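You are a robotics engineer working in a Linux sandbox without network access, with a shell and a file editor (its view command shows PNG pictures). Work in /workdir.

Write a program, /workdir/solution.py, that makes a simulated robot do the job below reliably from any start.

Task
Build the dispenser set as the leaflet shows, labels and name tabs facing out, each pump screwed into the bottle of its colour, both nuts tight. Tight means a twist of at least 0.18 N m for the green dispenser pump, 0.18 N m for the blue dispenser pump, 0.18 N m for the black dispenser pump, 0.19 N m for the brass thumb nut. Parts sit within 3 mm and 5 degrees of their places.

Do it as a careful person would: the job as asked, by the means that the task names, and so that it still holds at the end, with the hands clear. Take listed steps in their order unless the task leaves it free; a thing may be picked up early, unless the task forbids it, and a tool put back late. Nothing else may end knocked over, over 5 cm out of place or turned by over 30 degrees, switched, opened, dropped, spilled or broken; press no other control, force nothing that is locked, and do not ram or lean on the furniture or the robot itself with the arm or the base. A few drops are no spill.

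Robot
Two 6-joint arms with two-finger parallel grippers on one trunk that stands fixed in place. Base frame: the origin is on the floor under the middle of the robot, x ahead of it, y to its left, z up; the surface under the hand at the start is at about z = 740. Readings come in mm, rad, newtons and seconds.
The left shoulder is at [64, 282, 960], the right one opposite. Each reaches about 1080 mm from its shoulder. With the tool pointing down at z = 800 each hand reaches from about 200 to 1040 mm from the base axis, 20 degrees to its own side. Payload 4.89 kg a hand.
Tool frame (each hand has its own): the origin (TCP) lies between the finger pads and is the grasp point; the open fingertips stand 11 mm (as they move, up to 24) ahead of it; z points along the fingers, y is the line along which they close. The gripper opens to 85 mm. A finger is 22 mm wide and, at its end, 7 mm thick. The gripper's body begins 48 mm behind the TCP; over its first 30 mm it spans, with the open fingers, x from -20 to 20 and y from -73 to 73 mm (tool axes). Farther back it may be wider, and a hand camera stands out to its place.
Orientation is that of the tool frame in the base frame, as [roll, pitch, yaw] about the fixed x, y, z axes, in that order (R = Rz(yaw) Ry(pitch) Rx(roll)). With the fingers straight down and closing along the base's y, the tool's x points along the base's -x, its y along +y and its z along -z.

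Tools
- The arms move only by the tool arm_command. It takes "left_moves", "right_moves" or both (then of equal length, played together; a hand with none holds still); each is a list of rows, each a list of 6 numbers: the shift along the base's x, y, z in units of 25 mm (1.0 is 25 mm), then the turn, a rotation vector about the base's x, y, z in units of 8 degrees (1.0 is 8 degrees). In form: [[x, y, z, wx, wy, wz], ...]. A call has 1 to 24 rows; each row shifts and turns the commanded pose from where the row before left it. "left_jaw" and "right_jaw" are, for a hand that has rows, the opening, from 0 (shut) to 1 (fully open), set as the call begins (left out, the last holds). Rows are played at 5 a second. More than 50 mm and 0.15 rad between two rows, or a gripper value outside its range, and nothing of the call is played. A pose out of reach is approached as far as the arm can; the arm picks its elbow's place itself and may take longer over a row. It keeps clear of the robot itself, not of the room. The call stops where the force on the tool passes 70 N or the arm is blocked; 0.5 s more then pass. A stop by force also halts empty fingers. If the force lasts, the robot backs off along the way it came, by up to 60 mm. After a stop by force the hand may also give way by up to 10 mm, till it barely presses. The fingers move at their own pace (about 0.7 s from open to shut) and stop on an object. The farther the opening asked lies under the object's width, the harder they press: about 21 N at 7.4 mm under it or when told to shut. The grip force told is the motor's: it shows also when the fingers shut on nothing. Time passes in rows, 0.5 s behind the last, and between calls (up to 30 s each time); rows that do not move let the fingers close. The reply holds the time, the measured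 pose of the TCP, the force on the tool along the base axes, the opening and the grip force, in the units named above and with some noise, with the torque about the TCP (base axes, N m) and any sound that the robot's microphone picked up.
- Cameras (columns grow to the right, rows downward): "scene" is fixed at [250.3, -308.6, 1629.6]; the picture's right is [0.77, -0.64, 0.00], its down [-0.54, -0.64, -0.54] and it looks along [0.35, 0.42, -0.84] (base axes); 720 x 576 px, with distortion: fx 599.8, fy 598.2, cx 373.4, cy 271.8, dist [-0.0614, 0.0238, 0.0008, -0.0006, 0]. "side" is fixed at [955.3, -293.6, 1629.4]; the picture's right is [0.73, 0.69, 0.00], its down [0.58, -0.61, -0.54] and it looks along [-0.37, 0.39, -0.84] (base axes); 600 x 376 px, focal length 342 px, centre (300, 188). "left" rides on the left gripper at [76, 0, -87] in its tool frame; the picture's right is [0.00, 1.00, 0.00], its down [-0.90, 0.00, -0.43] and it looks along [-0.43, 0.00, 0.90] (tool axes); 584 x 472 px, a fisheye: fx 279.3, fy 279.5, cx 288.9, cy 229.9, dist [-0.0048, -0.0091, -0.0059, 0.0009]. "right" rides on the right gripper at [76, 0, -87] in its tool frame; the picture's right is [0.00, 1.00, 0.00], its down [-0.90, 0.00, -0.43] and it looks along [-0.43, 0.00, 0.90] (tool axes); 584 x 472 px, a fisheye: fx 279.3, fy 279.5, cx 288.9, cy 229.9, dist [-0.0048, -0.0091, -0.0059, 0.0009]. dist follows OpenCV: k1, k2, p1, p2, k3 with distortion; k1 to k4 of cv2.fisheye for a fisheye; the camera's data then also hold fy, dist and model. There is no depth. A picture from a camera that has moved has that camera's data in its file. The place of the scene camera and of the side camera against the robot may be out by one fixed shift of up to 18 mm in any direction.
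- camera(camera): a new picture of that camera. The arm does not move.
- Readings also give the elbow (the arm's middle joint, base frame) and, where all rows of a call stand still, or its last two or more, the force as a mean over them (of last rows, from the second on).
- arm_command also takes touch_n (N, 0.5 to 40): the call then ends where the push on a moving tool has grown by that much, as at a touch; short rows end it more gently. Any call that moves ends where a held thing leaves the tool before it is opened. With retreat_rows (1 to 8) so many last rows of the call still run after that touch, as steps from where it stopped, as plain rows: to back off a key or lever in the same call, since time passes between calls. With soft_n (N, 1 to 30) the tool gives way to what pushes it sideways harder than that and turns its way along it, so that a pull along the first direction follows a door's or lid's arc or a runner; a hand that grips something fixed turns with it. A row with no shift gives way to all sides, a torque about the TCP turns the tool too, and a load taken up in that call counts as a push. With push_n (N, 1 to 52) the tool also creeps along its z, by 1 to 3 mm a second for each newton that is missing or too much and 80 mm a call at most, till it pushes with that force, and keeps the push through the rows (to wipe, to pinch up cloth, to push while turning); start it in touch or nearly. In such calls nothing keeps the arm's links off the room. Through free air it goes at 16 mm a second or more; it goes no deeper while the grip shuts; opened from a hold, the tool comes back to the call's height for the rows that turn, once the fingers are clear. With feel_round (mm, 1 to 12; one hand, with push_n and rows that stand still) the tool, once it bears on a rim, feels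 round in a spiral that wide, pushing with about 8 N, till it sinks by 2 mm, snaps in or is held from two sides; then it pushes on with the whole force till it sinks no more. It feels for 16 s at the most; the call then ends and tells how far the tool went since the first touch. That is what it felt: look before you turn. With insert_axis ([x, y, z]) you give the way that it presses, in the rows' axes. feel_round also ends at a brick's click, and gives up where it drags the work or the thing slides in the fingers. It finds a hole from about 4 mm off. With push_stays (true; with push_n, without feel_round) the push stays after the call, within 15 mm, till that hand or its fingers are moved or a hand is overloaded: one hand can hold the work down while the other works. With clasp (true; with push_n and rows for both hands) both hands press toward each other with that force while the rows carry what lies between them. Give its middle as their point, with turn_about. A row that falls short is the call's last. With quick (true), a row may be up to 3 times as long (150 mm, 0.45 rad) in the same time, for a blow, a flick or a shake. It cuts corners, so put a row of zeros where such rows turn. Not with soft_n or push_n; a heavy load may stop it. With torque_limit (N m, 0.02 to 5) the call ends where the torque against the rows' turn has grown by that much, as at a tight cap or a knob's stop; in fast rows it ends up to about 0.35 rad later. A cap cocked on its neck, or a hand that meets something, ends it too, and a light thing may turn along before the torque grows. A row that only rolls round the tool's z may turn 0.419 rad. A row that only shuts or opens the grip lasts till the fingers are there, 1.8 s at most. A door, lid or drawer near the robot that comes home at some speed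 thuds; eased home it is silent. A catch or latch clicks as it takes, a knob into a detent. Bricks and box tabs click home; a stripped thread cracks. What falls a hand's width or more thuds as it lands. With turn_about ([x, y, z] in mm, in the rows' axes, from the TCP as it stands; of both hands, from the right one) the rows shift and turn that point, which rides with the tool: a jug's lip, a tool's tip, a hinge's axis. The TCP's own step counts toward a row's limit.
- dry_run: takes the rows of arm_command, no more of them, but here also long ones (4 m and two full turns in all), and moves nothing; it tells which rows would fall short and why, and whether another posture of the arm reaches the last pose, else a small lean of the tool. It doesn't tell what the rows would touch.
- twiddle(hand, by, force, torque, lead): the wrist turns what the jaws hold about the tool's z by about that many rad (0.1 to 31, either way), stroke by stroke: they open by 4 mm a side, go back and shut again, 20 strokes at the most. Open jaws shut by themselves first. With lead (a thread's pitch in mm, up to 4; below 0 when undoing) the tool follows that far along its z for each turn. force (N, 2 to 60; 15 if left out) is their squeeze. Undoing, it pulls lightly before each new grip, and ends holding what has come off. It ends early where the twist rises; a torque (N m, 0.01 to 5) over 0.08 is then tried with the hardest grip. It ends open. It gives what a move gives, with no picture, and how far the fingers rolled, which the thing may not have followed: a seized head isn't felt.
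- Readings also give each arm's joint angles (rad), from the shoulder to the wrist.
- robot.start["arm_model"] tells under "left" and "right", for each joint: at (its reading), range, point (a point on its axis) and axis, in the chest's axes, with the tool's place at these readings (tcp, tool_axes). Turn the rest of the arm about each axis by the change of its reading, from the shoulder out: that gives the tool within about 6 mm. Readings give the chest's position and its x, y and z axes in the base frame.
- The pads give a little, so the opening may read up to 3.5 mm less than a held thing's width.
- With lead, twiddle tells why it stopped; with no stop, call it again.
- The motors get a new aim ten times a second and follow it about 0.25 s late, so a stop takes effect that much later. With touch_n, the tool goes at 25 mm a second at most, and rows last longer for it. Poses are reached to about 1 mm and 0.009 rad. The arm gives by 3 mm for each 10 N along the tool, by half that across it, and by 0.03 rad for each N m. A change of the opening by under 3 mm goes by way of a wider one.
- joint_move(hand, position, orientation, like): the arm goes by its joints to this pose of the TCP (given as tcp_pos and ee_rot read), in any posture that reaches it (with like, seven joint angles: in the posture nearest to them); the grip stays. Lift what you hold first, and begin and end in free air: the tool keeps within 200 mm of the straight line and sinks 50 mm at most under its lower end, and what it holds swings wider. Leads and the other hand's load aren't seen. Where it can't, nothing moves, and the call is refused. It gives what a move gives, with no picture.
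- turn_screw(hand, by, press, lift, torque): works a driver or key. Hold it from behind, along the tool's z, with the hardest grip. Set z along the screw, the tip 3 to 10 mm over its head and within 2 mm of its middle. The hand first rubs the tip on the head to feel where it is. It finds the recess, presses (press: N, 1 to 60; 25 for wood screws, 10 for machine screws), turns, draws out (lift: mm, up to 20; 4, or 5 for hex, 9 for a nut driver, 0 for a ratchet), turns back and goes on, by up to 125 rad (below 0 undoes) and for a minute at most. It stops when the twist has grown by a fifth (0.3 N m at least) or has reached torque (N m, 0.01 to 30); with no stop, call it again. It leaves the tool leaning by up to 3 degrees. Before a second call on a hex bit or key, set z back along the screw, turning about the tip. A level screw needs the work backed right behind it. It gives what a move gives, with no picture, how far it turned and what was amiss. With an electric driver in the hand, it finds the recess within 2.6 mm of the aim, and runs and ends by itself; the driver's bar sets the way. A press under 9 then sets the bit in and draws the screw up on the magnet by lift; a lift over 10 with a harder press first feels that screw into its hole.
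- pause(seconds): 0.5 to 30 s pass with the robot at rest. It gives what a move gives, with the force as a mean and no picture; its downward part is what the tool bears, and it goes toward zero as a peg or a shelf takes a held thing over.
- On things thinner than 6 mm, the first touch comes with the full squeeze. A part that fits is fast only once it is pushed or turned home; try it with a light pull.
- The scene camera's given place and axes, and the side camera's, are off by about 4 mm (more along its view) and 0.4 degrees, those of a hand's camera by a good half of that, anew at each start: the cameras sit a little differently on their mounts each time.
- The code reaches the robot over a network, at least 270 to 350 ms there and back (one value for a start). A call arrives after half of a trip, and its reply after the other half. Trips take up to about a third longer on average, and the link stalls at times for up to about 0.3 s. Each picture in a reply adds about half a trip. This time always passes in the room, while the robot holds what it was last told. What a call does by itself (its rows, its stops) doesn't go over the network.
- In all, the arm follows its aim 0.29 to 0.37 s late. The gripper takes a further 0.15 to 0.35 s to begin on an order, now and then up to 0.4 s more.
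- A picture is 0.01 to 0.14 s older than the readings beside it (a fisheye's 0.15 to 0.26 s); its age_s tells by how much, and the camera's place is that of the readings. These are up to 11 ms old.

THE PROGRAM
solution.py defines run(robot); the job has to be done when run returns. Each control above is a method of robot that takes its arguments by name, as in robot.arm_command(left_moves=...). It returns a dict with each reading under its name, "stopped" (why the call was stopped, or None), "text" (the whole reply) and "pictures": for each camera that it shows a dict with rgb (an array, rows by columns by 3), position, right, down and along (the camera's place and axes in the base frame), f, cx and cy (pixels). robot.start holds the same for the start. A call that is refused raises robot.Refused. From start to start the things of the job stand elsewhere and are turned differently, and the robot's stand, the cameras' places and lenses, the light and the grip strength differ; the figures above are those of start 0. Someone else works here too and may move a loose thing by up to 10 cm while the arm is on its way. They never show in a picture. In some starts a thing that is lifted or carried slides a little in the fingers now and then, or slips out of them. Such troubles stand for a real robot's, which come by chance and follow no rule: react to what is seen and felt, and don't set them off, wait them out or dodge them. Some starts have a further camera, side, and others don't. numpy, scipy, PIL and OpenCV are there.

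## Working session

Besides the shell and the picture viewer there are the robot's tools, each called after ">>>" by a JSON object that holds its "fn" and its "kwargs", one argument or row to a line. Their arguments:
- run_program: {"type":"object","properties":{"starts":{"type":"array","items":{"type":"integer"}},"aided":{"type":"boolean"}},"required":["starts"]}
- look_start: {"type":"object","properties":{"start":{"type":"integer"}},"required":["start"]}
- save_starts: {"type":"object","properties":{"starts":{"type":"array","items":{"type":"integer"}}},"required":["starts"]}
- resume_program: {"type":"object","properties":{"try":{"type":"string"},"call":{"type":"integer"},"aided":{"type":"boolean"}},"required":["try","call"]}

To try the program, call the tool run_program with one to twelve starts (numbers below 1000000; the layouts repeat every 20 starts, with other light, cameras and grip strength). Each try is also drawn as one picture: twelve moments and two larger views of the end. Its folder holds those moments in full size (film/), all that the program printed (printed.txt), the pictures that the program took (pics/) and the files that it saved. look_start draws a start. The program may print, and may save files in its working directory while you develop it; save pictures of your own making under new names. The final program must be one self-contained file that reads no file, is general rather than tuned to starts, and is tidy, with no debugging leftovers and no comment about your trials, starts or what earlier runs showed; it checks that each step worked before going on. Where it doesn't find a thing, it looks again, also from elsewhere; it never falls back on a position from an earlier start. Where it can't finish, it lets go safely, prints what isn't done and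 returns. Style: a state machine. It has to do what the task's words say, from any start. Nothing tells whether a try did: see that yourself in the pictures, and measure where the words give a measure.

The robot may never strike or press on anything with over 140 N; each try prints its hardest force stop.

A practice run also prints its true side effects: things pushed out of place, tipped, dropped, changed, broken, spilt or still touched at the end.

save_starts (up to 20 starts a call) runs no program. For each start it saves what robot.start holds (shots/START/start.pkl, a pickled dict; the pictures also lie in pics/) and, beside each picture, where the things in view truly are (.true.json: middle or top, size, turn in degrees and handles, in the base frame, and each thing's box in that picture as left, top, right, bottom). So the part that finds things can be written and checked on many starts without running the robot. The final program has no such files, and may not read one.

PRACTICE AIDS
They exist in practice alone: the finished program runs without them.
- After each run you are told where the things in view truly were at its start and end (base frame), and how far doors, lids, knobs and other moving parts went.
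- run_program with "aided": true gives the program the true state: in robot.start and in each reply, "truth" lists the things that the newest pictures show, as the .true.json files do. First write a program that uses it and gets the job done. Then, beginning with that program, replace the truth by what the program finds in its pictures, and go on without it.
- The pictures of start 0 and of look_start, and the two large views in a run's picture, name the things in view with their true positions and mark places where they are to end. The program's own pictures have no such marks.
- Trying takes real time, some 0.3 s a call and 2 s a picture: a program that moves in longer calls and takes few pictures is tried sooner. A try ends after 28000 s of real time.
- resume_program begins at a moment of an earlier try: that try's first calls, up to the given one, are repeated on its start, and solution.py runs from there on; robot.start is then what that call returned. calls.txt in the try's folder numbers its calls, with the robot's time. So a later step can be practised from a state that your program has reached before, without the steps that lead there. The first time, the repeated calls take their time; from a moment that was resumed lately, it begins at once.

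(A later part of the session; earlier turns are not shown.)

```bash
cd /workdir; cat src/10_geometry.py src/20_vision.py
```

```text
import enum
import functools
import itertools
from collections import Counter, namedtuple

import cv2
import numpy as np
from scipy.spatial import ConvexHull
from scipy.spatial.transform import Rotation

# Lengths are in mm and angles in degrees, unless a name says otherwise.

# --------------------------------------------------------------------------
# Geometry
# --------------------------------------------------------------------------

X, Y, Z = np.eye(3)


def turn(vector):
    """The rotation matrix of a rotation vector."""
    return cv2.Rodrigues(np.radians(np.asarray(vector, float)))[0]


def turn_of(matrix):
    """The rotation vector of a rotation matrix."""
    return Rotation.from_matrix(matrix).as_rotvec(degrees=True)


def wrap(angle, period=360.0):
    return (angle + period / 2) % period - period / 2


def dot(first, second):
    return np.einsum("...i,...i", first, second)


def length(vector):
    return np.sqrt(dot(vector, vector))


def unit(vector):
    return vector / (length(vector)[..., None] + 1e-12)


def heading(vector):
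    return float(np.degrees(np.arctan2(vector[1], vector[0])))


class Pose:
    """A frame: its origin p, and its axes as the columns of R."""

    def __init__(self, p=(0, 0, 0), R=None):
        self.p = np.array(p, float)
        self.R = np.eye(3) if R is None else np.array(R, float)

    def __matmul__(self, other):
        return Pose(self.at(other.p), self.R @ other.R)

    def __repr__(self):
        x, y, z = self.p
        return f"[{x:.1f}, {y:.1f}, {z:.1f}] yaw {self.yaw:.1f} tilt {self.tilt:.1f}"

    def at(self, points):
        return np.asarray(points, float) @ self.R.T + self.p

    def inv(self):
        return Pose(-self.p @ self.R, self.R.T)

    def shifted(self, shift):
        return Pose(self.p + shift, self.R)

    def at_height(self, z):
        return Pose([self.p[0], self.p[1], z], self.R)

    def turned(self, vector, about=None):
        """Turned about the outer frame's axes, through a point (or its own origin)."""
        about = self.p if about is None else about
        matrix = turn(vector)
        return Pose(about + matrix @ (self.p - about), matrix @ self.R)

    def nudged(self, step):
        """Shifted by step[:3] and turned by step[3:], in its own axes."""
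        return self @ Pose(step[:3], turn(step[3:]))

    def step_to(self, other):
        """The step with which nudged() gives the other pose."""
        relative = self.inv() @ other
        return np.r_[relative.p, turn_of(relative.R)]

    @property
    def yaw(self):
        return heading(self.R[:, 0])

    @property
    def tilt(self):
        return float(np.degrees(np.arccos(np.clip(self.R[2, 2], -1, 1))))


def level(x, y, z, yaw=0.0):
    return Pose([x, y, z], turn(yaw * Z))


def pointing_down(yaw=0.0, lean=0.0):
    """Tool axes. At yaw 0 the fingers close along y; a lean points them towards +x."""
    return turn(yaw * Z) @ turn(-lean * Y) @ np.diag([-1.0, 1.0, -1.0])


def corners(xs, ys, zs):
    return np.array(list(itertools.product(xs, ys, zs)), float)


def disc(centre, radius, step):
    """The points of a level grid around a centre, the nearest first."""
    ticks = np.arange(-(radius // step), radius // step + 1) * step
    shifts = corners(ticks, ticks, [0])
    shifts = shifts[np.argsort(length(shifts), kind="stable")]
    return centre + shifts[length(shifts) <= radius]


def skin(block, spacing):
    """Points all over the convex hull of a set of points."""
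    hull = ConvexHull(block)
    points = [block[hull.vertices]]
    for a, b, c in block[hull.simplices]:
        count = int(length(np.array([a - b, b - c, c - a])).max() / spacing * 2) + 1
        u, v = np.triu_indices(count + 1)
        points.append((np.outer(u, a) + np.outer(v - u, b) + np.outer(count - v, c)) / count)
    points = np.vstack(points)
    return points[np.unique(np.rint(points / spacing), axis=0, return_index=True)[1]]


def balls(points, radius):
    """Rows of x, y, z and radius."""
    return np.c_[points, np.full(len(points), float(radius))]


class Solid:
    """A box whose upright edges are rounded. A single number for an axis is a half size."""

    def __init__(self, xs, ys, zs, radius=0.0, frame=Pose()):
        self.bounds = np.array([(-span, span) if np.isscalar(span) else span for span in (xs, ys, zs)], float)
        self.radius, self.frame = radius, frame
        self.middle = frame.at(self.bounds.mean(1))
        self.half = np.ptp(self.bounds, axis=1) / 2
        self.extent = abs(frame.R) @ self.half

    def moved(self, pose):
        return Solid(*self.bounds, self.radius, pose @ self.frame)

    def distance(self, points):
        over = abs((points - self.middle) @ self.frame.R) - self.half
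        flat, up = over[..., :2] + self.radius, over[..., 2]
        side = length(np.maximum(flat, 0)) + np.minimum(flat.max(-1), 0) - self.radius
        return np.hypot(np.maximum(side, 0), np.maximum(up, 0)) + np.minimum(np.maximum(side, up), 0)

    def block(self):
        """The solid as a convex set of points."""
        core = corners(*np.outer(self.half - [self.radius, self.radius, 0], (-1, 1)))
        ring = np.array([turn(angle * Z) @ X for angle in range(0, 360, 30)]) * self.radius
        points = np.unique((core[:, None] + ring).reshape(-1, 3).round(6), axis=0)
        return self.middle + points @ self.frame.R.T


def clearance(spheres, solids, enough):
    """How far some balls keep off the solids, counted up to what is enough."""
    points, radii = spheres[:, :3], spheres[:, 3]
    margin = radii.max() + enough
    low, high = points.min(0), points.max(0)
    middle, extent = (low + high) / 2, (high - low) / 2 + margin
    gap = enough
    for solid in solids:
        if (abs(solid.middle - middle) < solid.extent + extent).all():
            near = (abs(points - solid.middle) < solid.extent + margin).all(1)
            gap = (solid.distance(points[near]) - radii[near]).min(initial=gap)
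    return gap


# --------------------------------------------------------------------------
# The hand's shape, in the tool frame
# --------------------------------------------------------------------------

FULL_OPENING = 85.0
CAMERA = np.array([76.0, 0.0, -87.0])


def fingertip(opening):
    """How far the fingertips stand ahead of the TCP."""
    return float(np.interp(opening, [0, 20, 28, 38, 48, 60, 72, 85],
                           [23.7, 23.9, 23.5, 22.6, 21.2, 18.9, 15.7, 11.0]))


def gripper_blocks(opening):
    """The fingers, their links and the palm, as convex sets of points in the tool frame."""
    half, tip = opening / 2, fingertip(opening)
    knuckle_y = np.interp(opening, [0, 38, 85], [62, 67, 69])
    knuckle_z = np.interp(opening, [0, 38, 85], [-62, -75, -91])
    pad = corners((-11, 11), (half, half + 7.5), (tip, tip - 38))
    back = corners((-11, 11), (half + 6, half + 13), (tip - 6, tip - 38))
    links = np.vstack([corners((-14, 14), (half + 1, half + 13), [tip - 38]),
                       corners((-14, 14), [half + 31], [tip - 45]),
                       corners((-14, 14), [knuckle_y], [knuckle_z]),
                       corners((-20, 20), (half + 1, half + 13), [tip - 46]),
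                       corners((-20, 20), (6, 30), [-84])])
    palm = np.vstack([corners((-12, 12), (-20, 20), [-49]), corners((-18, 18), (-40, 40), [-85])])
    return [block * [1, side, 1] for block in (pad, back, links) for side in (-1, 1)] + [palm]


@functools.cache
def hand_balls(opening):
    """Balls that cover the hand, with some room to spare."""
    blocks = gripper_blocks(opening) + [corners((-54, -30), (-22, 22), (-85, -121)),
                                        corners((64, 97), (-16, 16), (-84, -115)),
                                        corners((35, 66), (-16, 16), (-105, -126)),
                                        corners((-20, 20), (-45, 45), (-85, -102)),
                                        Solid(38, 38, (-205, -102), 38).block()]
    return np.vstack([balls(skin(block, 5), 1.5) for block in blocks[:4]]
                     + [balls(skin(block, 9), 4) for block in blocks[4:]])


def viewpoint(target, distance, bearing, slant):
    """The tool pose whose camera looks at a target along a bearing, slant degrees off the vertical."""
    axes = pointing_down(bearing, slant - 15)
    return Pose(target - distance * pointing_down(bearing, slant)[:, 2] - axes @ CAMERA, axes)


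# --------------------------------------------------------------------------
# Pictures, and fitting a part's edges to them
# --------------------------------------------------------------------------

# Weights of red, green and blue whose sum rises on the way off a thing of that colour.
TINTS = {"green": (1.2, -1.4, 0.4), "blue": (1.2, 0.0, -1.0), "brass": (-0.7, -0.3, 1.0), "wood": (-0.6, -0.2, 1.0),
         "black": (0.33, 0.33, 0.33), "shade": (0.33, 0.33, 0.33), "steel": (0.33, 0.33, 0.33)}


def is_coloured(rgb, colour):
    """Which of these balanced pixels may be of that colour. Steel mirrors any colour."""
    red, green, blue = np.moveaxis(rgb, -1, 0)
    if colour == "green":
        return green > 1.25 * np.maximum(red, blue) + 0.015
    if colour == "blue":
        return (blue > 1.35 * red + 0.03) & (blue > green)
    if colour == "brass":
        return (blue < 0.42 * green - 0.02) & (green > 0.6 * red) & (green < red)
    if colour == "black":
        return (rgb.max(-1) < 0.36) & (np.maximum(green, blue) < 1.25 * red + 0.04) & (red < blue + 0.14)
    return np.ones(red.shape, bool)


class Mount:
    """How a hand camera sits against its stated place, as a step for Pose.nudged."""

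    SPREAD = np.array([3.0, 3.0, 6.0, 0.4, 0.4, 0.4])

    def __init__(self):
        self.error = np.zeros(6)


class View:
    """A picture of a hand camera, balanced so that the table is grey."""

    def __init__(self, picture, mount, tool, opening):
        left, _, right = np.linalg.svd(np.array([picture[k] for k in ("right", "down", "along")]).T)
        self.stated = Pose(picture["position"], left @ right)
        self.mount, self.tool = mount, tool
        self.focal = np.array([picture["f"], picture.get("fy", picture["f"])])
        self.centre = np.array([picture["cx"], picture["cy"]])
        self.dist = np.array(picture["dist"][:4], float)
        self.rgb = picture["rgb"].astype(np.float32)
        self.clear = self._lens_circle()
        self.hide(tool.at(block) for block in gripper_blocks(opening))
        self._balance()

    @property
    def pose(self):
        return self.stated.nudged(self.mount.error)

    def _lens_circle(self):
        rows, columns = np.indices(self.rgb.shape[:2])
        inside = np.hypot(columns - self.centre[0], rows - self.centre[1]) < 1.03 * self.focal[0]
        inside[:3] = inside[-3:] = inside[:, :3] = inside[:, -3:] = False
        return inside.astype(np.uint8)

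    def _balance(self):
        pixels = self.rgb[::3, ::3][self.clear[::3, ::3] > 0] + 1
        grey = pixels.mean(1)
        bright = pixels[(grey >= np.median(grey)) & (grey <= np.percentile(grey, 97))]
        tint = np.log(bright / bright.mean(1, keepdims=True))
        cast = np.zeros(3)
        for width in (0.12, 0.08, 0.05, 0.03, 0.03):
            weight = np.exp(-0.5 * (length(tint - cast) / width) ** 2) + 1e-12
            cast = weight @ tint / weight.sum()
        self.rgb *= (np.exp(-cast) / np.percentile(grey, 80)).astype(np.float32)
        self.smooth = cv2.GaussianBlur(self.rgb, (0, 0), 0.7)

    def hide(self, blocks, margin=6):
        """Leave out what lies behind these convex sets of points."""
        for block in blocks:
            first, second = np.triu_indices(len(block), 1)
            share = np.linspace(0, 1, 6)[:, None, None]
            points = (block[first] * share + block[second] * (1 - share)).reshape(-1, 3)
            hull = cv2.convexHull(np.rint(self.project(points)).astype(np.int32))
            cv2.fillConvexPoly(self.clear, hull, 0)
            cv2.polylines(self.clear, [hull], True, 0, 2 * margin)

    def project(self, points):
        pose = self.pose
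        local = (points - pose.p) @ pose.R
        radius = np.hypot(local[..., 0], local[..., 1]) + 1e-9
        angle = np.minimum(np.arctan2(radius, local[..., 2]), 1.5)
        bent = angle * np.polyval([*self.dist[::-1], 1], angle * angle)
        return local[..., :2] * (bent / radius)[..., None] * self.focal + self.centre

    def sees(self, pixels):
        return sample(self.clear, pixels, cv2.INTER_NEAREST) > 0

    def shows(self, points, detail):
        """Which points are in the picture, and near enough to make out a detail of that size."""
        return self.sees(self.project(points)) & (1.4 * length(points - self.pose.p) < detail * self.focal[0])

    def gaps(self, points, colour):
        """How far each point lies, across the line of sight, from the nearest patch of that colour."""
        pixels = cv2.distanceTransform((~is_coloured(self.smooth, colour)).astype(np.uint8), cv2.DIST_L2, 3)
        return sample(pixels, self.project(points), cv2.INTER_NEAREST) * length(points - self.pose.p) / self.focal[0]


def sample(image, pixels, how=cv2.INTER_LINEAR):
    """The image's values at an array of (column, row) places; zero outside of it."""
    flat = pixels.reshape(-1, 2)
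    padded = np.zeros(((len(flat) // 512 + 1) * 512, 2), np.float32)
    padded[:len(flat)] = flat
    values = cv2.remap(image, padded.reshape(-1, 512, 2), None, how)
    return values.reshape(len(padded), -1)[:len(flat)].reshape(pixels.shape[:-1] + image.shape[2:])


class Edges:
    """Points along a part's edges, in its own frame.

    Each has the edge's direction (along), the way off the part (out), the normals of the faces beside
    it and the part's colour there. It shows where just one of those faces is seen; a print has only one.
    """

    FIELDS = ("point", "along", "out", "face", "other_face", "colour")

    def __init__(self, point, along, out, face, other_face, colour):
        self.point, self.along, self.out, self.face, self.other_face = (
            np.array(np.broadcast_to(value, np.shape(point)), float) for value in (point, along, out, face, other_face))
        self.colour = np.array(np.broadcast_to(colour, len(point)))
        self.tint = np.array([TINTS[name] for name in self.colour]).reshape(-1, 3)
        self.signed = self.colour != "steel"

    def __add__(self, other):
        return Edges(*(np.concatenate([getattr(self, name), getattr(other, name)]) for name in self.FIELDS))

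    def __getitem__(self, which):
        return Edges(*(getattr(self, name)[which] for name in self.FIELDS))

    def moved(self, pose):
        return Edges(pose.at(self.point), *(getattr(self, name) @ pose.R.T for name in self.FIELDS[1:-1]), self.colour)

    def showing(self, eye):
        """Which points show from the eye (or from each of several eyes), given in the part's frame."""
        first, second = (eye @ face.T - (self.point * face).sum(1) for face in (self.face, self.other_face))
        steep = first > 0.22 * length(eye - self.point.mean(0))[..., None]
        return np.where(self.other_face.any(1), (first > 0) != (second > 0), steep)

    def painted(self, rgb, which=slice(None)):
        """Which of these pixels, taken at some of the points, have the part's colour."""
        result = np.zeros(rgb.shape[:-1], bool)
        for name in set(self.colour):
            rows = (self.colour == name)[which]
            result[rows] = is_coloured(rgb[rows], name)
        return result


class Match:
    """The edge in one view that lies nearest to each showing point of a part."""

    STEP = 0.5

    def __init__(self, edges, pose, view, reach):
        edges = edges[edges.showing(pose.inv().at(view.pose.p))]
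        pixel = view.project(pose.at(edges.point))
        along = unit(view.project(pose.at(edges.point + 0.2 * edges.along)) - pixel)
        normal = along[:, ::-1] * [1, -1]
        outward = view.project(pose.at(edges.point + 0.2 * edges.out)) - pixel
        normal *= np.where((normal * outward).sum(1) < 0, -1, 1)[:, None]
        offset, strength = self._strongest(edges, view, pixel, along, normal, reach)
        target = pixel + offset[:, None] * normal
        seen = view.sees(pixel) & view.sees(target)
        found = seen & (strength > 0.035)
        self.view, self.showing, self.expected = view, len(pixel), int(seen.sum())
        self.point, self.target, self.normal = edges.point[found], target[found], normal[found]
        self.weight = np.minimum(strength[found] / 0.12, 1)

    def _strongest(self, edges, view, pixel, along, normal, reach):
        offsets = np.arange(-reach - 3, reach + 1.6, self.STEP)
        line = pixel[:, None] + offsets[:, None] * normal[:, None]
        colour = sum(sample(view.rgb, line + side * along[:, None], cv2.INTER_CUBIC)
                     for side in (-1.5, -0.5, 0.5, 1.5)) / 4
        painted = edges.painted(colour)
        value, grey = (colour[:, 3:] * edges.tint[:, None]).sum(2), colour[:, 6:-3].mean(2)
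        slope = value[:, 4:] + value[:, 3:-1] - value[:, 1:-3] - value[:, :-4]
        slope = np.where(edges.signed[:, None], slope, abs(slope)) / 1.5
        before, here, after = slope[:, :-2], slope[:, 1:-1], slope[:, 2:]
        peak = (here >= before) & (here > after) & (painted[:, :-9] | painted[:, 3:-6])
        strength, offsets = np.where(peak, here, 0) / (grey + 0.15), offsets[6:-3]
        merit = np.sqrt(np.clip(strength, 1e-9, 0.5)) * np.exp(-0.7 * (offsets / reach) ** 2)
        best = np.arange(len(pixel)), merit.argmax(1)
        fine = (after - before)[best] / (2 * np.maximum((2 * here - before - after)[best], 1e-6))
        return offsets[best[1]] + self.STEP * np.clip(fine, -0.5, 0.5), strength[best]

    def misses(self, pose):
        return ((self.view.project(pose.at(self.point)) - self.target) * self.normal).sum(1)

    def hits(self, pose):
        return self.weight[abs(self.misses(pose)) < 1.2].sum()


class Fit:
    """A part's pose as fitted to its edges in some views, beginning at a guess.

    spread says how far the guess may be off (0 holds it fixed), as a step in the given frame or else
    in level axes at the part's origin. The mounts that are named are fitted along with it.
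    quality is the share of the expected edge points that were found in their place, best_quality is
    that share in the two best views alone, and doubt is what is left of the spread.
    """

    def __init__(self, edges, guess, views, spread, reaches=(6, 4, 2.5, 2, 2), frame=None, mounts=()):
        self.frame, self.mounts = frame or Pose(guess.p), mounts
        self.guess = self.frame.inv() @ guess
        spread = np.concatenate([spread] + [mount.SPREAD for mount in mounts]).astype(float)
        state = np.concatenate([np.zeros(6)] + [mount.error for mount in mounts])
        free = np.flatnonzero(spread)
        prior = np.diag(spread[free] ** -2)
        for reach in reaches:
            self.matches = [Match(edges, self._take(state), view, reach) for view in views]
            misses = self._misses(state)
            slopes = np.stack([(self._misses(state + 0.01 * np.eye(len(state))[i]) - misses) / 0.01
                               for i in free], 1)
            trust = np.concatenate([match.weight for match in self.matches])
            step = np.zeros(len(free))
            for width in reach * np.array([0.8, 0.5, 0.3, 0.25, 0.25]):
                weighted = slopes.T * trust / (1 + ((misses + slopes @ step) / width) ** 2)
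                certainty = weighted @ slopes + prior
                step = -np.linalg.solve(certainty, weighted @ misses + prior @ state[free])
            state[free] += step
        self.pose = self._take(state)
        hits, expected, showing = np.array([(match.hits(self.pose), match.expected, match.showing)
                                            for match in self.matches]).T
        self.expected = expected.sum()
        self.quality = hits.sum() / max(self.expected, 12)
        self.best_quality = np.sort(hits / np.maximum(np.maximum(expected, 0.7 * showing), 12))[-2:].mean()
        doubt = np.zeros(len(state))
        doubt[free] = np.sqrt(np.diag(np.linalg.inv(certainty)))
        self.doubt = doubt[:6]

    def _take(self, state):
        for index, mount in enumerate(self.mounts, 1):
            mount.error = state[6 * index:6 * index + 6].copy()
        return self.frame.nudged(state[:6]) @ self.guess

    def _misses(self, state):
        pose = self._take(state)
        return np.concatenate([match.misses(pose) for match in self.matches])


def contrast(edges, origins, views, gap):
    """For the edges shifted to each of many origins: how well the colour steps across them (-1 to 1)."""
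    total, count = np.zeros(len(origins)), np.zeros(len(origins))
    for view in views:
        shown = np.flatnonzero(view.shows(origins + edges.point.mean(0), gap))
        place, which = np.nonzero(edges.showing(view.pose.p - origins[shown]))
        points = origins[shown[place]] + edges.point[which]
        across = unit(np.cross(edges.along[which], view.pose.p - points))
        across *= gap * np.sign(dot(across, edges.out[which]))[:, None]
        inner, outer = view.project(points - across), view.project(points + across)
        seen = view.sees(inner) & view.sees(outer)
        inside, outside = sample(view.smooth, inner), sample(view.smooth, outer)
        rise = np.tanh(dot(np.log((outside + 0.08) / (inside + 0.08)), edges.tint[which]) / 0.3)
        rise = np.minimum(np.where(edges.signed[which], rise, abs(rise)), 0.3 + edges.painted(inside, which))
        total += np.bincount(shown[place], rise * seen, len(origins))
        count += np.bincount(shown[place], 0.4 + 0.6 * seen, len(origins))
    return total / (count + 10)


def search(edges, origins, rest, yaws, views, gap, keep=1):
    """The poses that suit the views best, for a part in its rest at any of the origins and yaws."""
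    found = []
    for yaw in yaws:
        pose = level(0, 0, 0, yaw) @ rest
        scores = contrast(edges.moved(pose), origins, views, gap)
        found += [(scores[i], origins[i], pose) for i in np.argsort(-scores)[:20 * keep]]
    best = []
    for score, origin, pose in sorted(found, key=lambda entry: -entry[0]):
        if len(best) < keep and score > 0.1 and all(length(origin - other) > 7 * gap for other, _ in best):
            best.append((origin, pose))
    return [pose.shifted(origin) for origin, pose in best]
```

```bash
cd /workdir; cat src/30_shapes.py src/40_parts.py
```

```text
# --------------------------------------------------------------------------
# Shapes. An outline is a pair: points in the plane z = 0, and their outward normals.
# --------------------------------------------------------------------------

NO_FACE = np.zeros(3)


def bearings(angles):
    angles = np.radians(angles)
    return np.c_[np.cos(angles), np.sin(angles), 0 * angles]


def oval(half_x, half_y, angles):
    """The outline of an ellipse, where its normals have these headings."""
    normals, size = bearings(angles), [half_x, half_y, 0]
    return unit(normals * size) * size, normals


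def circle(radius, count):
    return oval(radius, radius, np.arange(count) * 360 / count)


def rectangle(half_x, half_y, spacing, radius=0.0):
    """The outline of a rectangle with rounded corners."""
    points, normals = [], []
    for quarter in range(4):
        half_out, half_side = np.roll([half_x, half_y], quarter)
        axes = turn(90 * quarter * Z)
        straight = half_side - radius
        count = int(np.ceil(2 * straight / spacing))
        for side in (np.arange(count) + 0.5) / count * 2 * straight - straight:
            points.append(axes @ [half_out, side, 0])
            normals.append(axes @ X)
        count = int(round(radius * np.pi / 2 / spacing))
        for normal in bearings((np.arange(count) + 0.5) / max(count, 1) * 90):
            points.append(axes @ ([half_out - radius, straight, 0] + radius * normal))
            normals.append(axes @ normal)
    return np.array(points), np.array(normals)


def teardrop(radius, tip_x, tip_radius, droop):
    """The outline of a pump's head, which sinks a little towards its tip."""
    share = np.linspace(0.1, 0.95, 9)
    share = np.r_[np.zeros(13), share, np.ones(5), share]
    normals = bearings(np.r_[np.arange(90, 271, 15), [283] * 9, np.arange(-60, 61, 30), [77] * 9])
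    radii = radius + share * (tip_radius - radius) + 2 * share * (1 - share)
    return normals * radii[:, None] + np.outer(share, tip_x * X) - np.outer(share ** 2, droop * Z), normals


def rim(outline, middle, colour):
    """The edge of an opening in a level face."""
    points, normals = outline
    return Edges(points + middle, np.cross(Z, normals), normals, Z, NO_FACE, colour)


def border(outline, z, out, colour):
    """The upper or lower edge of what is printed round an upright prism."""
    points, normals = outline
    return Edges(points + z * Z, np.cross(Z, normals), out, normals, NO_FACE, colour)


def slab(outline, bottom, top, colour):
    """The upper and lower edges of an upright prism, as far as they bound it in a view."""
    points, normals = outline
    lower, upper = (Edges(points + z * Z, np.cross(Z, normals), normals + 0.3 * face, face, normals, colour)
                    for z, face in ((bottom, -Z), (top, Z)))
    return lower + upper


def flanks(outline, heights, colour):
    """The upright lines that bound a prism in a view."""
    normals = np.tile(bearings(np.arange(5, 360, 10)), (len(heights), 1))
    points = outline[0][(outline[0] @ normals.T).argmax(0)] + np.outer(np.repeat(heights, 36), Z)
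    return Edges(points, Z, normals, normals @ turn(5 * Z), normals @ turn(-5 * Z), colour)


# The base's frame lies on the table under the middle pocket; the name tabs are on its -x side.
BASE_TOP = 32.0
POCKET_PITCH = 72.0
POST_Y = 128.0
TROUGH_X = -47.0
SLOT_X = -78.0


@functools.cache
def base_edges(spacing):
    edges = slab(rectangle(61.9, 145.9, 2 * spacing), 0, BASE_TOP, "wood").moved(Pose(-30 * X))
    for y in (-POCKET_PITCH, 0, POCKET_PITCH):
        edges += rim(rectangle(19.85, 25.3, spacing, 16.3), [0, y, BASE_TOP], "shade")
        edges += rim(rectangle(3.1, 27.6, spacing), [SLOT_X, y, BASE_TOP], "shade")
    return edges


# --------------------------------------------------------------------------
# The parts. A part's frame has its origin under its middle, x along its length and its label on -y.
# --------------------------------------------------------------------------

# pose: the tool in the part's frame; opening: of the fingers on their way there.
Grasp = namedtuple("Grasp", "pose width opening cost")

# pose: the part over what it rests on; yaws: the turns at which it is searched for.
Rest = namedtuple("Rest", "pose yaws")

HALF_TURN = level(0, 0, 0, 180)


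def pinch(point, depth, yaw, lean, width, opening, cost=0.0):
    """A grasp at a point of the part, with the fingertips going past it by a depth."""
    pose = Pose(point, pointing_down(yaw, lean)).nudged([0, 0, depth - fingertip(width), 0, 0, 0])
    return Grasp(pose, width, opening, cost)


class Part:
    """What is known of one part. The subclasses describe each kind:

    solids   its shape
    stand    the shape of what it is stored in, with the part at the first of its rests
    rests    the ways it can rest
    core     a point of it, and how near to that its colour shows from any side
    grain    the step in which it is searched for
    socket   how much of its foot is hidden once it is put in
    grasps   the ways to hold it
    spins    the turns that leave it the same
    draw     how far it is lifted out of where it rests
    entry    how far over where it is set on it is clear of the set
    sunk     how far over where it is set on it has found its way in
    guides   the points of it that have to find their way in
    pitch    the pitch of its thread, which runs over an angle of thread
    """

    stand = ()
    grain = 4.0
    socket = 0.0
    spins = (0,)
    draw = 22.0
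    guides = ((0, 0, 0),)
    pitch, thread = 0.0, 0.0

    def __init__(self, name, colour, goal):
        self.name, self.colour, self.goal = name, colour, goal
        self.pose = None
        self.measured = False
        self.last_seen = None
        self.stored_at = None
        self.seated = False
        self.turned = 0.0
        self.tight = False
        self.finished = False
        self.skin = np.vstack([skin(solid.block(), 8) for solid in self.solids])
        self.edges, self.sunken_edges = self.edges_above(0.5), self.edges_above(self.socket)

    @property
    def set_on(self):
        """Where it is let go of: its goal, or the start of its thread."""
        return self.goal.turned(self.thread * Z).shifted(self.pitch * self.thread / 360 * Z)

    def top(self, pose):
        return pose.at(self.skin)[:, 2].max()

    def edges_at(self, pose):
        return self.sunken_edges if length(pose.p - self.goal.p) < 6 else self.edges

    def likely(self, places, rest, views):
        """Those of the places over which most views show the part's colour."""
        point, radius = self.core
        cores = places + rest.at(point)
        shown = np.array([view.shows(cores, 0.6 * self.grain) for view in views])
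        votes = (shown & np.array([view.gaps(cores, self.colour) <= radius for view in views])).sum(0)
        return places[(votes >= 2) & (votes > 0.4 * shown.sum(0))]

    def right_way_round(self, pose, views):
        """The pose or its half turn, whichever has the label where the views show it."""
        return pose

    def lose(self, where):
        self.pose, self.last_seen = None, where
        self.measured = self.seated = False


class Bottle(Part):
    BAND = (24.8, 19.6)
    solids = (Solid(24.5, 19, (0, 106), 18), Solid(13, 13, (106, 128), 13))
    rests = (Rest(Pose(), (0, 60, 120)),)
    core = ((0, 0, 84), 22)
    grasps = [pinch([0, 0, 82 + abs(lean) / 6], 8, yaw, lean, 38, opening, abs(lean - 2) + (58 - opening))
              for yaw in (0, 180) for lean in range(-48, 49, 12) for opening in (58, 48)]
    entry, sunk = 31.0, 8.0

    def edges_above(self, z):
        band = oval(*self.BAND, np.arange(0, 360, 7.5))
        return (border(band, 88.3, Z, self.colour) + border(band, 79.8, -Z, self.colour)
                + flanks(band, (81, 84, 87), self.colour))

    def stripe(self):
        """The lower edge of the stripe that heads the label."""
        return border(oval(*self.BAND, np.arange(-135, -44, 7.5)), 74.3, -Z, self.colour)

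    def labelled_edges(self):
        """The band and the label's stripe, whose ends tell the bottle's yaw."""
        sides = np.repeat([-1, 1], 8)
        points, normals = oval(*self.BAND, 52.5 * sides - 90)
        heights = np.outer(np.tile(np.linspace(75.4, 76.2, 8), 2), Z)
        ends = Edges(points + heights, Z, np.cross(Z, normals) * sides[:, None], normals, NO_FACE, self.colour)
        return self.edges + self.stripe() + ends

    def right_way_round(self, pose, views):
        def evidence(way):
            matches = [Match(self.stripe(), way, view, 2) for view in views]
            return sum(match.hits(way) - 0.2 * match.expected for match in matches)

        pose = max((pose, pose @ HALF_TURN), key=evidence)
        return Fit(self.labelled_edges(), pose, views, [2, 2, 0, 0, 0, 8], frame=pose).pose


class Bar(Part):
    solids = (Solid(143, 24, (0, 4)),)
    stand = (Solid((-107, -95), 32, (-14, 0)), Solid((95, 107), 32, (-14, 0)), Solid(100, 5, (-14, -10)))
    rests = (Rest(level(0, 0, 14), range(0, 180, 6)), Rest(Pose(), range(0, 180, 6)))
    core, grain = ((0, 0, 2), 0), 7.0
    grasps = [pinch([0, 0, 2], depth, 0, lean, 48, 64, abs(lean) + 9 - depth)
              for lean in (-15, 0, 15) for depth in (9, 0.4)]
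    spins = (0, 180)
    entry, sunk = 23.0, 6.0
    guides = ((POST_Y, 0, 0), (-POST_Y, 0, 0))

    def edges_above(self, z):
        edges = slab(rectangle(142.8, 23.7, 7), 0, 4, self.colour)
        points, normals = circle(16.8, 23)
        for x in (-POCKET_PITCH, 0, POCKET_PITCH):
            edges += slab((points + x * X, -normals), 0, 4, self.colour)
        return edges

    def likely(self, places, rest, views):
        """Steel has no colour of its own, so the bar is told by its middle hole."""
        hole = rim(circle(16.8, 12), 4 * Z, self.colour).moved(rest)
        return places[np.argsort(-contrast(hole, places, views, 4))[:150]]


class Nut(Part):
    solids = (Solid(13.5, 13.5, (0, 14), 13.5),)
    rests = (Rest(Pose(), (0,)),)
    core = ((0, 0, 10), 5)
    grasps = [pinch([0, 0, 7], depth - abs(lean) / 14, 0, lean, 27, opening, abs(lean) + (43 - opening))
              for lean in range(-28, 29, 7) for opening, depth in ((43, 4), (34, 1.5))]
    spins = range(0, 360, 10)
    entry, sunk = 10.0, 3.0
    pitch, thread = 1.0, 2160.0
    turning, turning_yaws = pinch([0, 0, 7], 3.5, 0, 0, 27, 37), range(0, 360, 30)

    def edges_above(self, z):
        return slab(circle(12.8, 36), 3.9, 13.8, self.colour) + flanks(circle(12.8, 72), (6, 9, 12), self.colour)


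class Pump(Part):
    """Its frame lies under the collar, with x along the nozzle."""

    solids = (Solid(14, 14, (0, 17), 14), Solid(8, 8, (17, 33), 8), Solid(10, 10, (33, 48), 10),
              Solid((0, 32), 5, (38, 48), 4), Solid(2.5, 2.5, (-108, 0), 2.5))
    stand = (Solid(29, 36, (-115, 0)), Solid(45, 36, (-115, -111)))
    rests = (Rest(level(0, 0, 115), range(0, 360, 20)),)
    core = ((0, 0, 8), 9)
    grasps = [pinch([0, 0, 9], depth, yaw, lean, 28, 41, abs(lean)) for yaw in (0, 180)
              for lean, depth in ((0, 3.5), (-12, 3.5), (12, 3.5), (-22, 3), (22, 3), (-32, 1.5), (32, 1.5))]
    draw, entry, sunk = 125.0, 127.0, 5.0
    pitch, thread = 3.0, 536.0
    turning, turning_yaws = pinch([0, 0, 9], 3.5, 0, 0, 28, 39), (0, 180)

    def edges_above(self, z):
        return (slab(circle(13.6, 36), 1.6, 15.2, self.colour) + flanks(circle(13.6, 72), (4, 8, 12), self.colour)
                + slab(teardrop(8.9, 26.5, 3.1, 2), 43.5, 46.7, self.colour))


class Trough(Part):
    solids = (Solid(110, 18, (0, 2.5)), Solid((-110, -107), 18, (0, 16)), Solid((107, 110), 18, (0, 16)),
              Solid(110, (-18, -15), (0, 16)), Solid(110, (15, 18), (0, 16)))
    rests = (Rest(Pose(), range(0, 180, 6)),)
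    core, grain, socket = ((0, 0, 8), 16), 7.0, 6.0
    grasps = [pinch([108.6, 0, 12], 3.4, yaw, 18, 3, 20) for yaw in (90, 270)]
    spins = (0, 180)
    entry, sunk = 13.0, 2.5
    guides = ((110, 0, 0), (-110, 0, 0))

    def edges_above(self, z):
        return slab(rectangle(109.7, 17.7, 4), z, 14.9, self.colour)


class Tab(Part):
    solids = (Solid(27, 2.5, (0, 28)),)
    stand = (Solid(36, 20, (-5, 9)),)
    rests = (Rest(level(0, 0, 5), range(-180, 0, 12)),)
    core, socket = ((0, 0, 19), 5), 8.5
    grasps = [pinch([0, 0, 20], depth, 90, lean, 54, 68, abs(lean - 15))
              for lean, depth in ((15, 6), (22, 5), (30, 4), (0, 8))]
    entry, sunk = 14.0, 5.0

    def edges_above(self, z):
        return (slab(rectangle(26.6, 2.55, 3), z, 27.3, self.colour)
                + flanks((corners((-26.6, 26.6), (-2.5, 2.5), [0]), None), (13, 16, 19, 22, 25), self.colour))

    def edges_at(self, pose):
        return self.sunken_edges if pose.tilt < 20 else self.edges

    def right_way_round(self, pose, views):
        sights = [unit(pose.inv().at(view.pose.p))[1] for view in views]
        index = np.argmax(np.abs(sights))
        view, side = views[index], np.sign(sights[index])
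        if abs(sights[index]) < 0.4:
            return pose
        rows = corners(np.arange(-20, 20, 0.5), [2.5 * side], (17.5, 19, 20.5))
        grey = sample(view.smooth, view.project(pose.at(rows))).mean(1).reshape(-1, 3)
        lettered = (grey - cv2.blur(grey, (1, 15))).std() > 0.035 * (grey.mean() + 0.05)
        return pose if lettered == (side < 0) else pose @ HALF_TURN


def leaflet_parts(base):
    """All parts with their goals, in the order of the leaflet."""
    def goal(x, y, z):
        return base @ level(x, y, z, -90)

    row = (("black", -POCKET_PITCH), ("blue", 0), ("green", POCKET_PITCH))
    return ([Bottle(f"{colour} bottle", colour, goal(0, y, 6)) for colour, y in row]
            + [Bar("locking bar", "steel", goal(0, 0, 114))]
            + [Nut(f"{side} nut", "brass", goal(0, y, 118)) for side, y in (("left", POST_Y), ("right", -POST_Y))]
            + [Pump(f"{colour} pump", colour, goal(0, y, 120)) for colour, y in row]
            + [Trough("drip trough", "black", goal(TROUGH_X, 0, 26))]
            + [Tab(f"{colour} name tab", colour, goal(SLOT_X, y, 22)) for colour, y in row])
```

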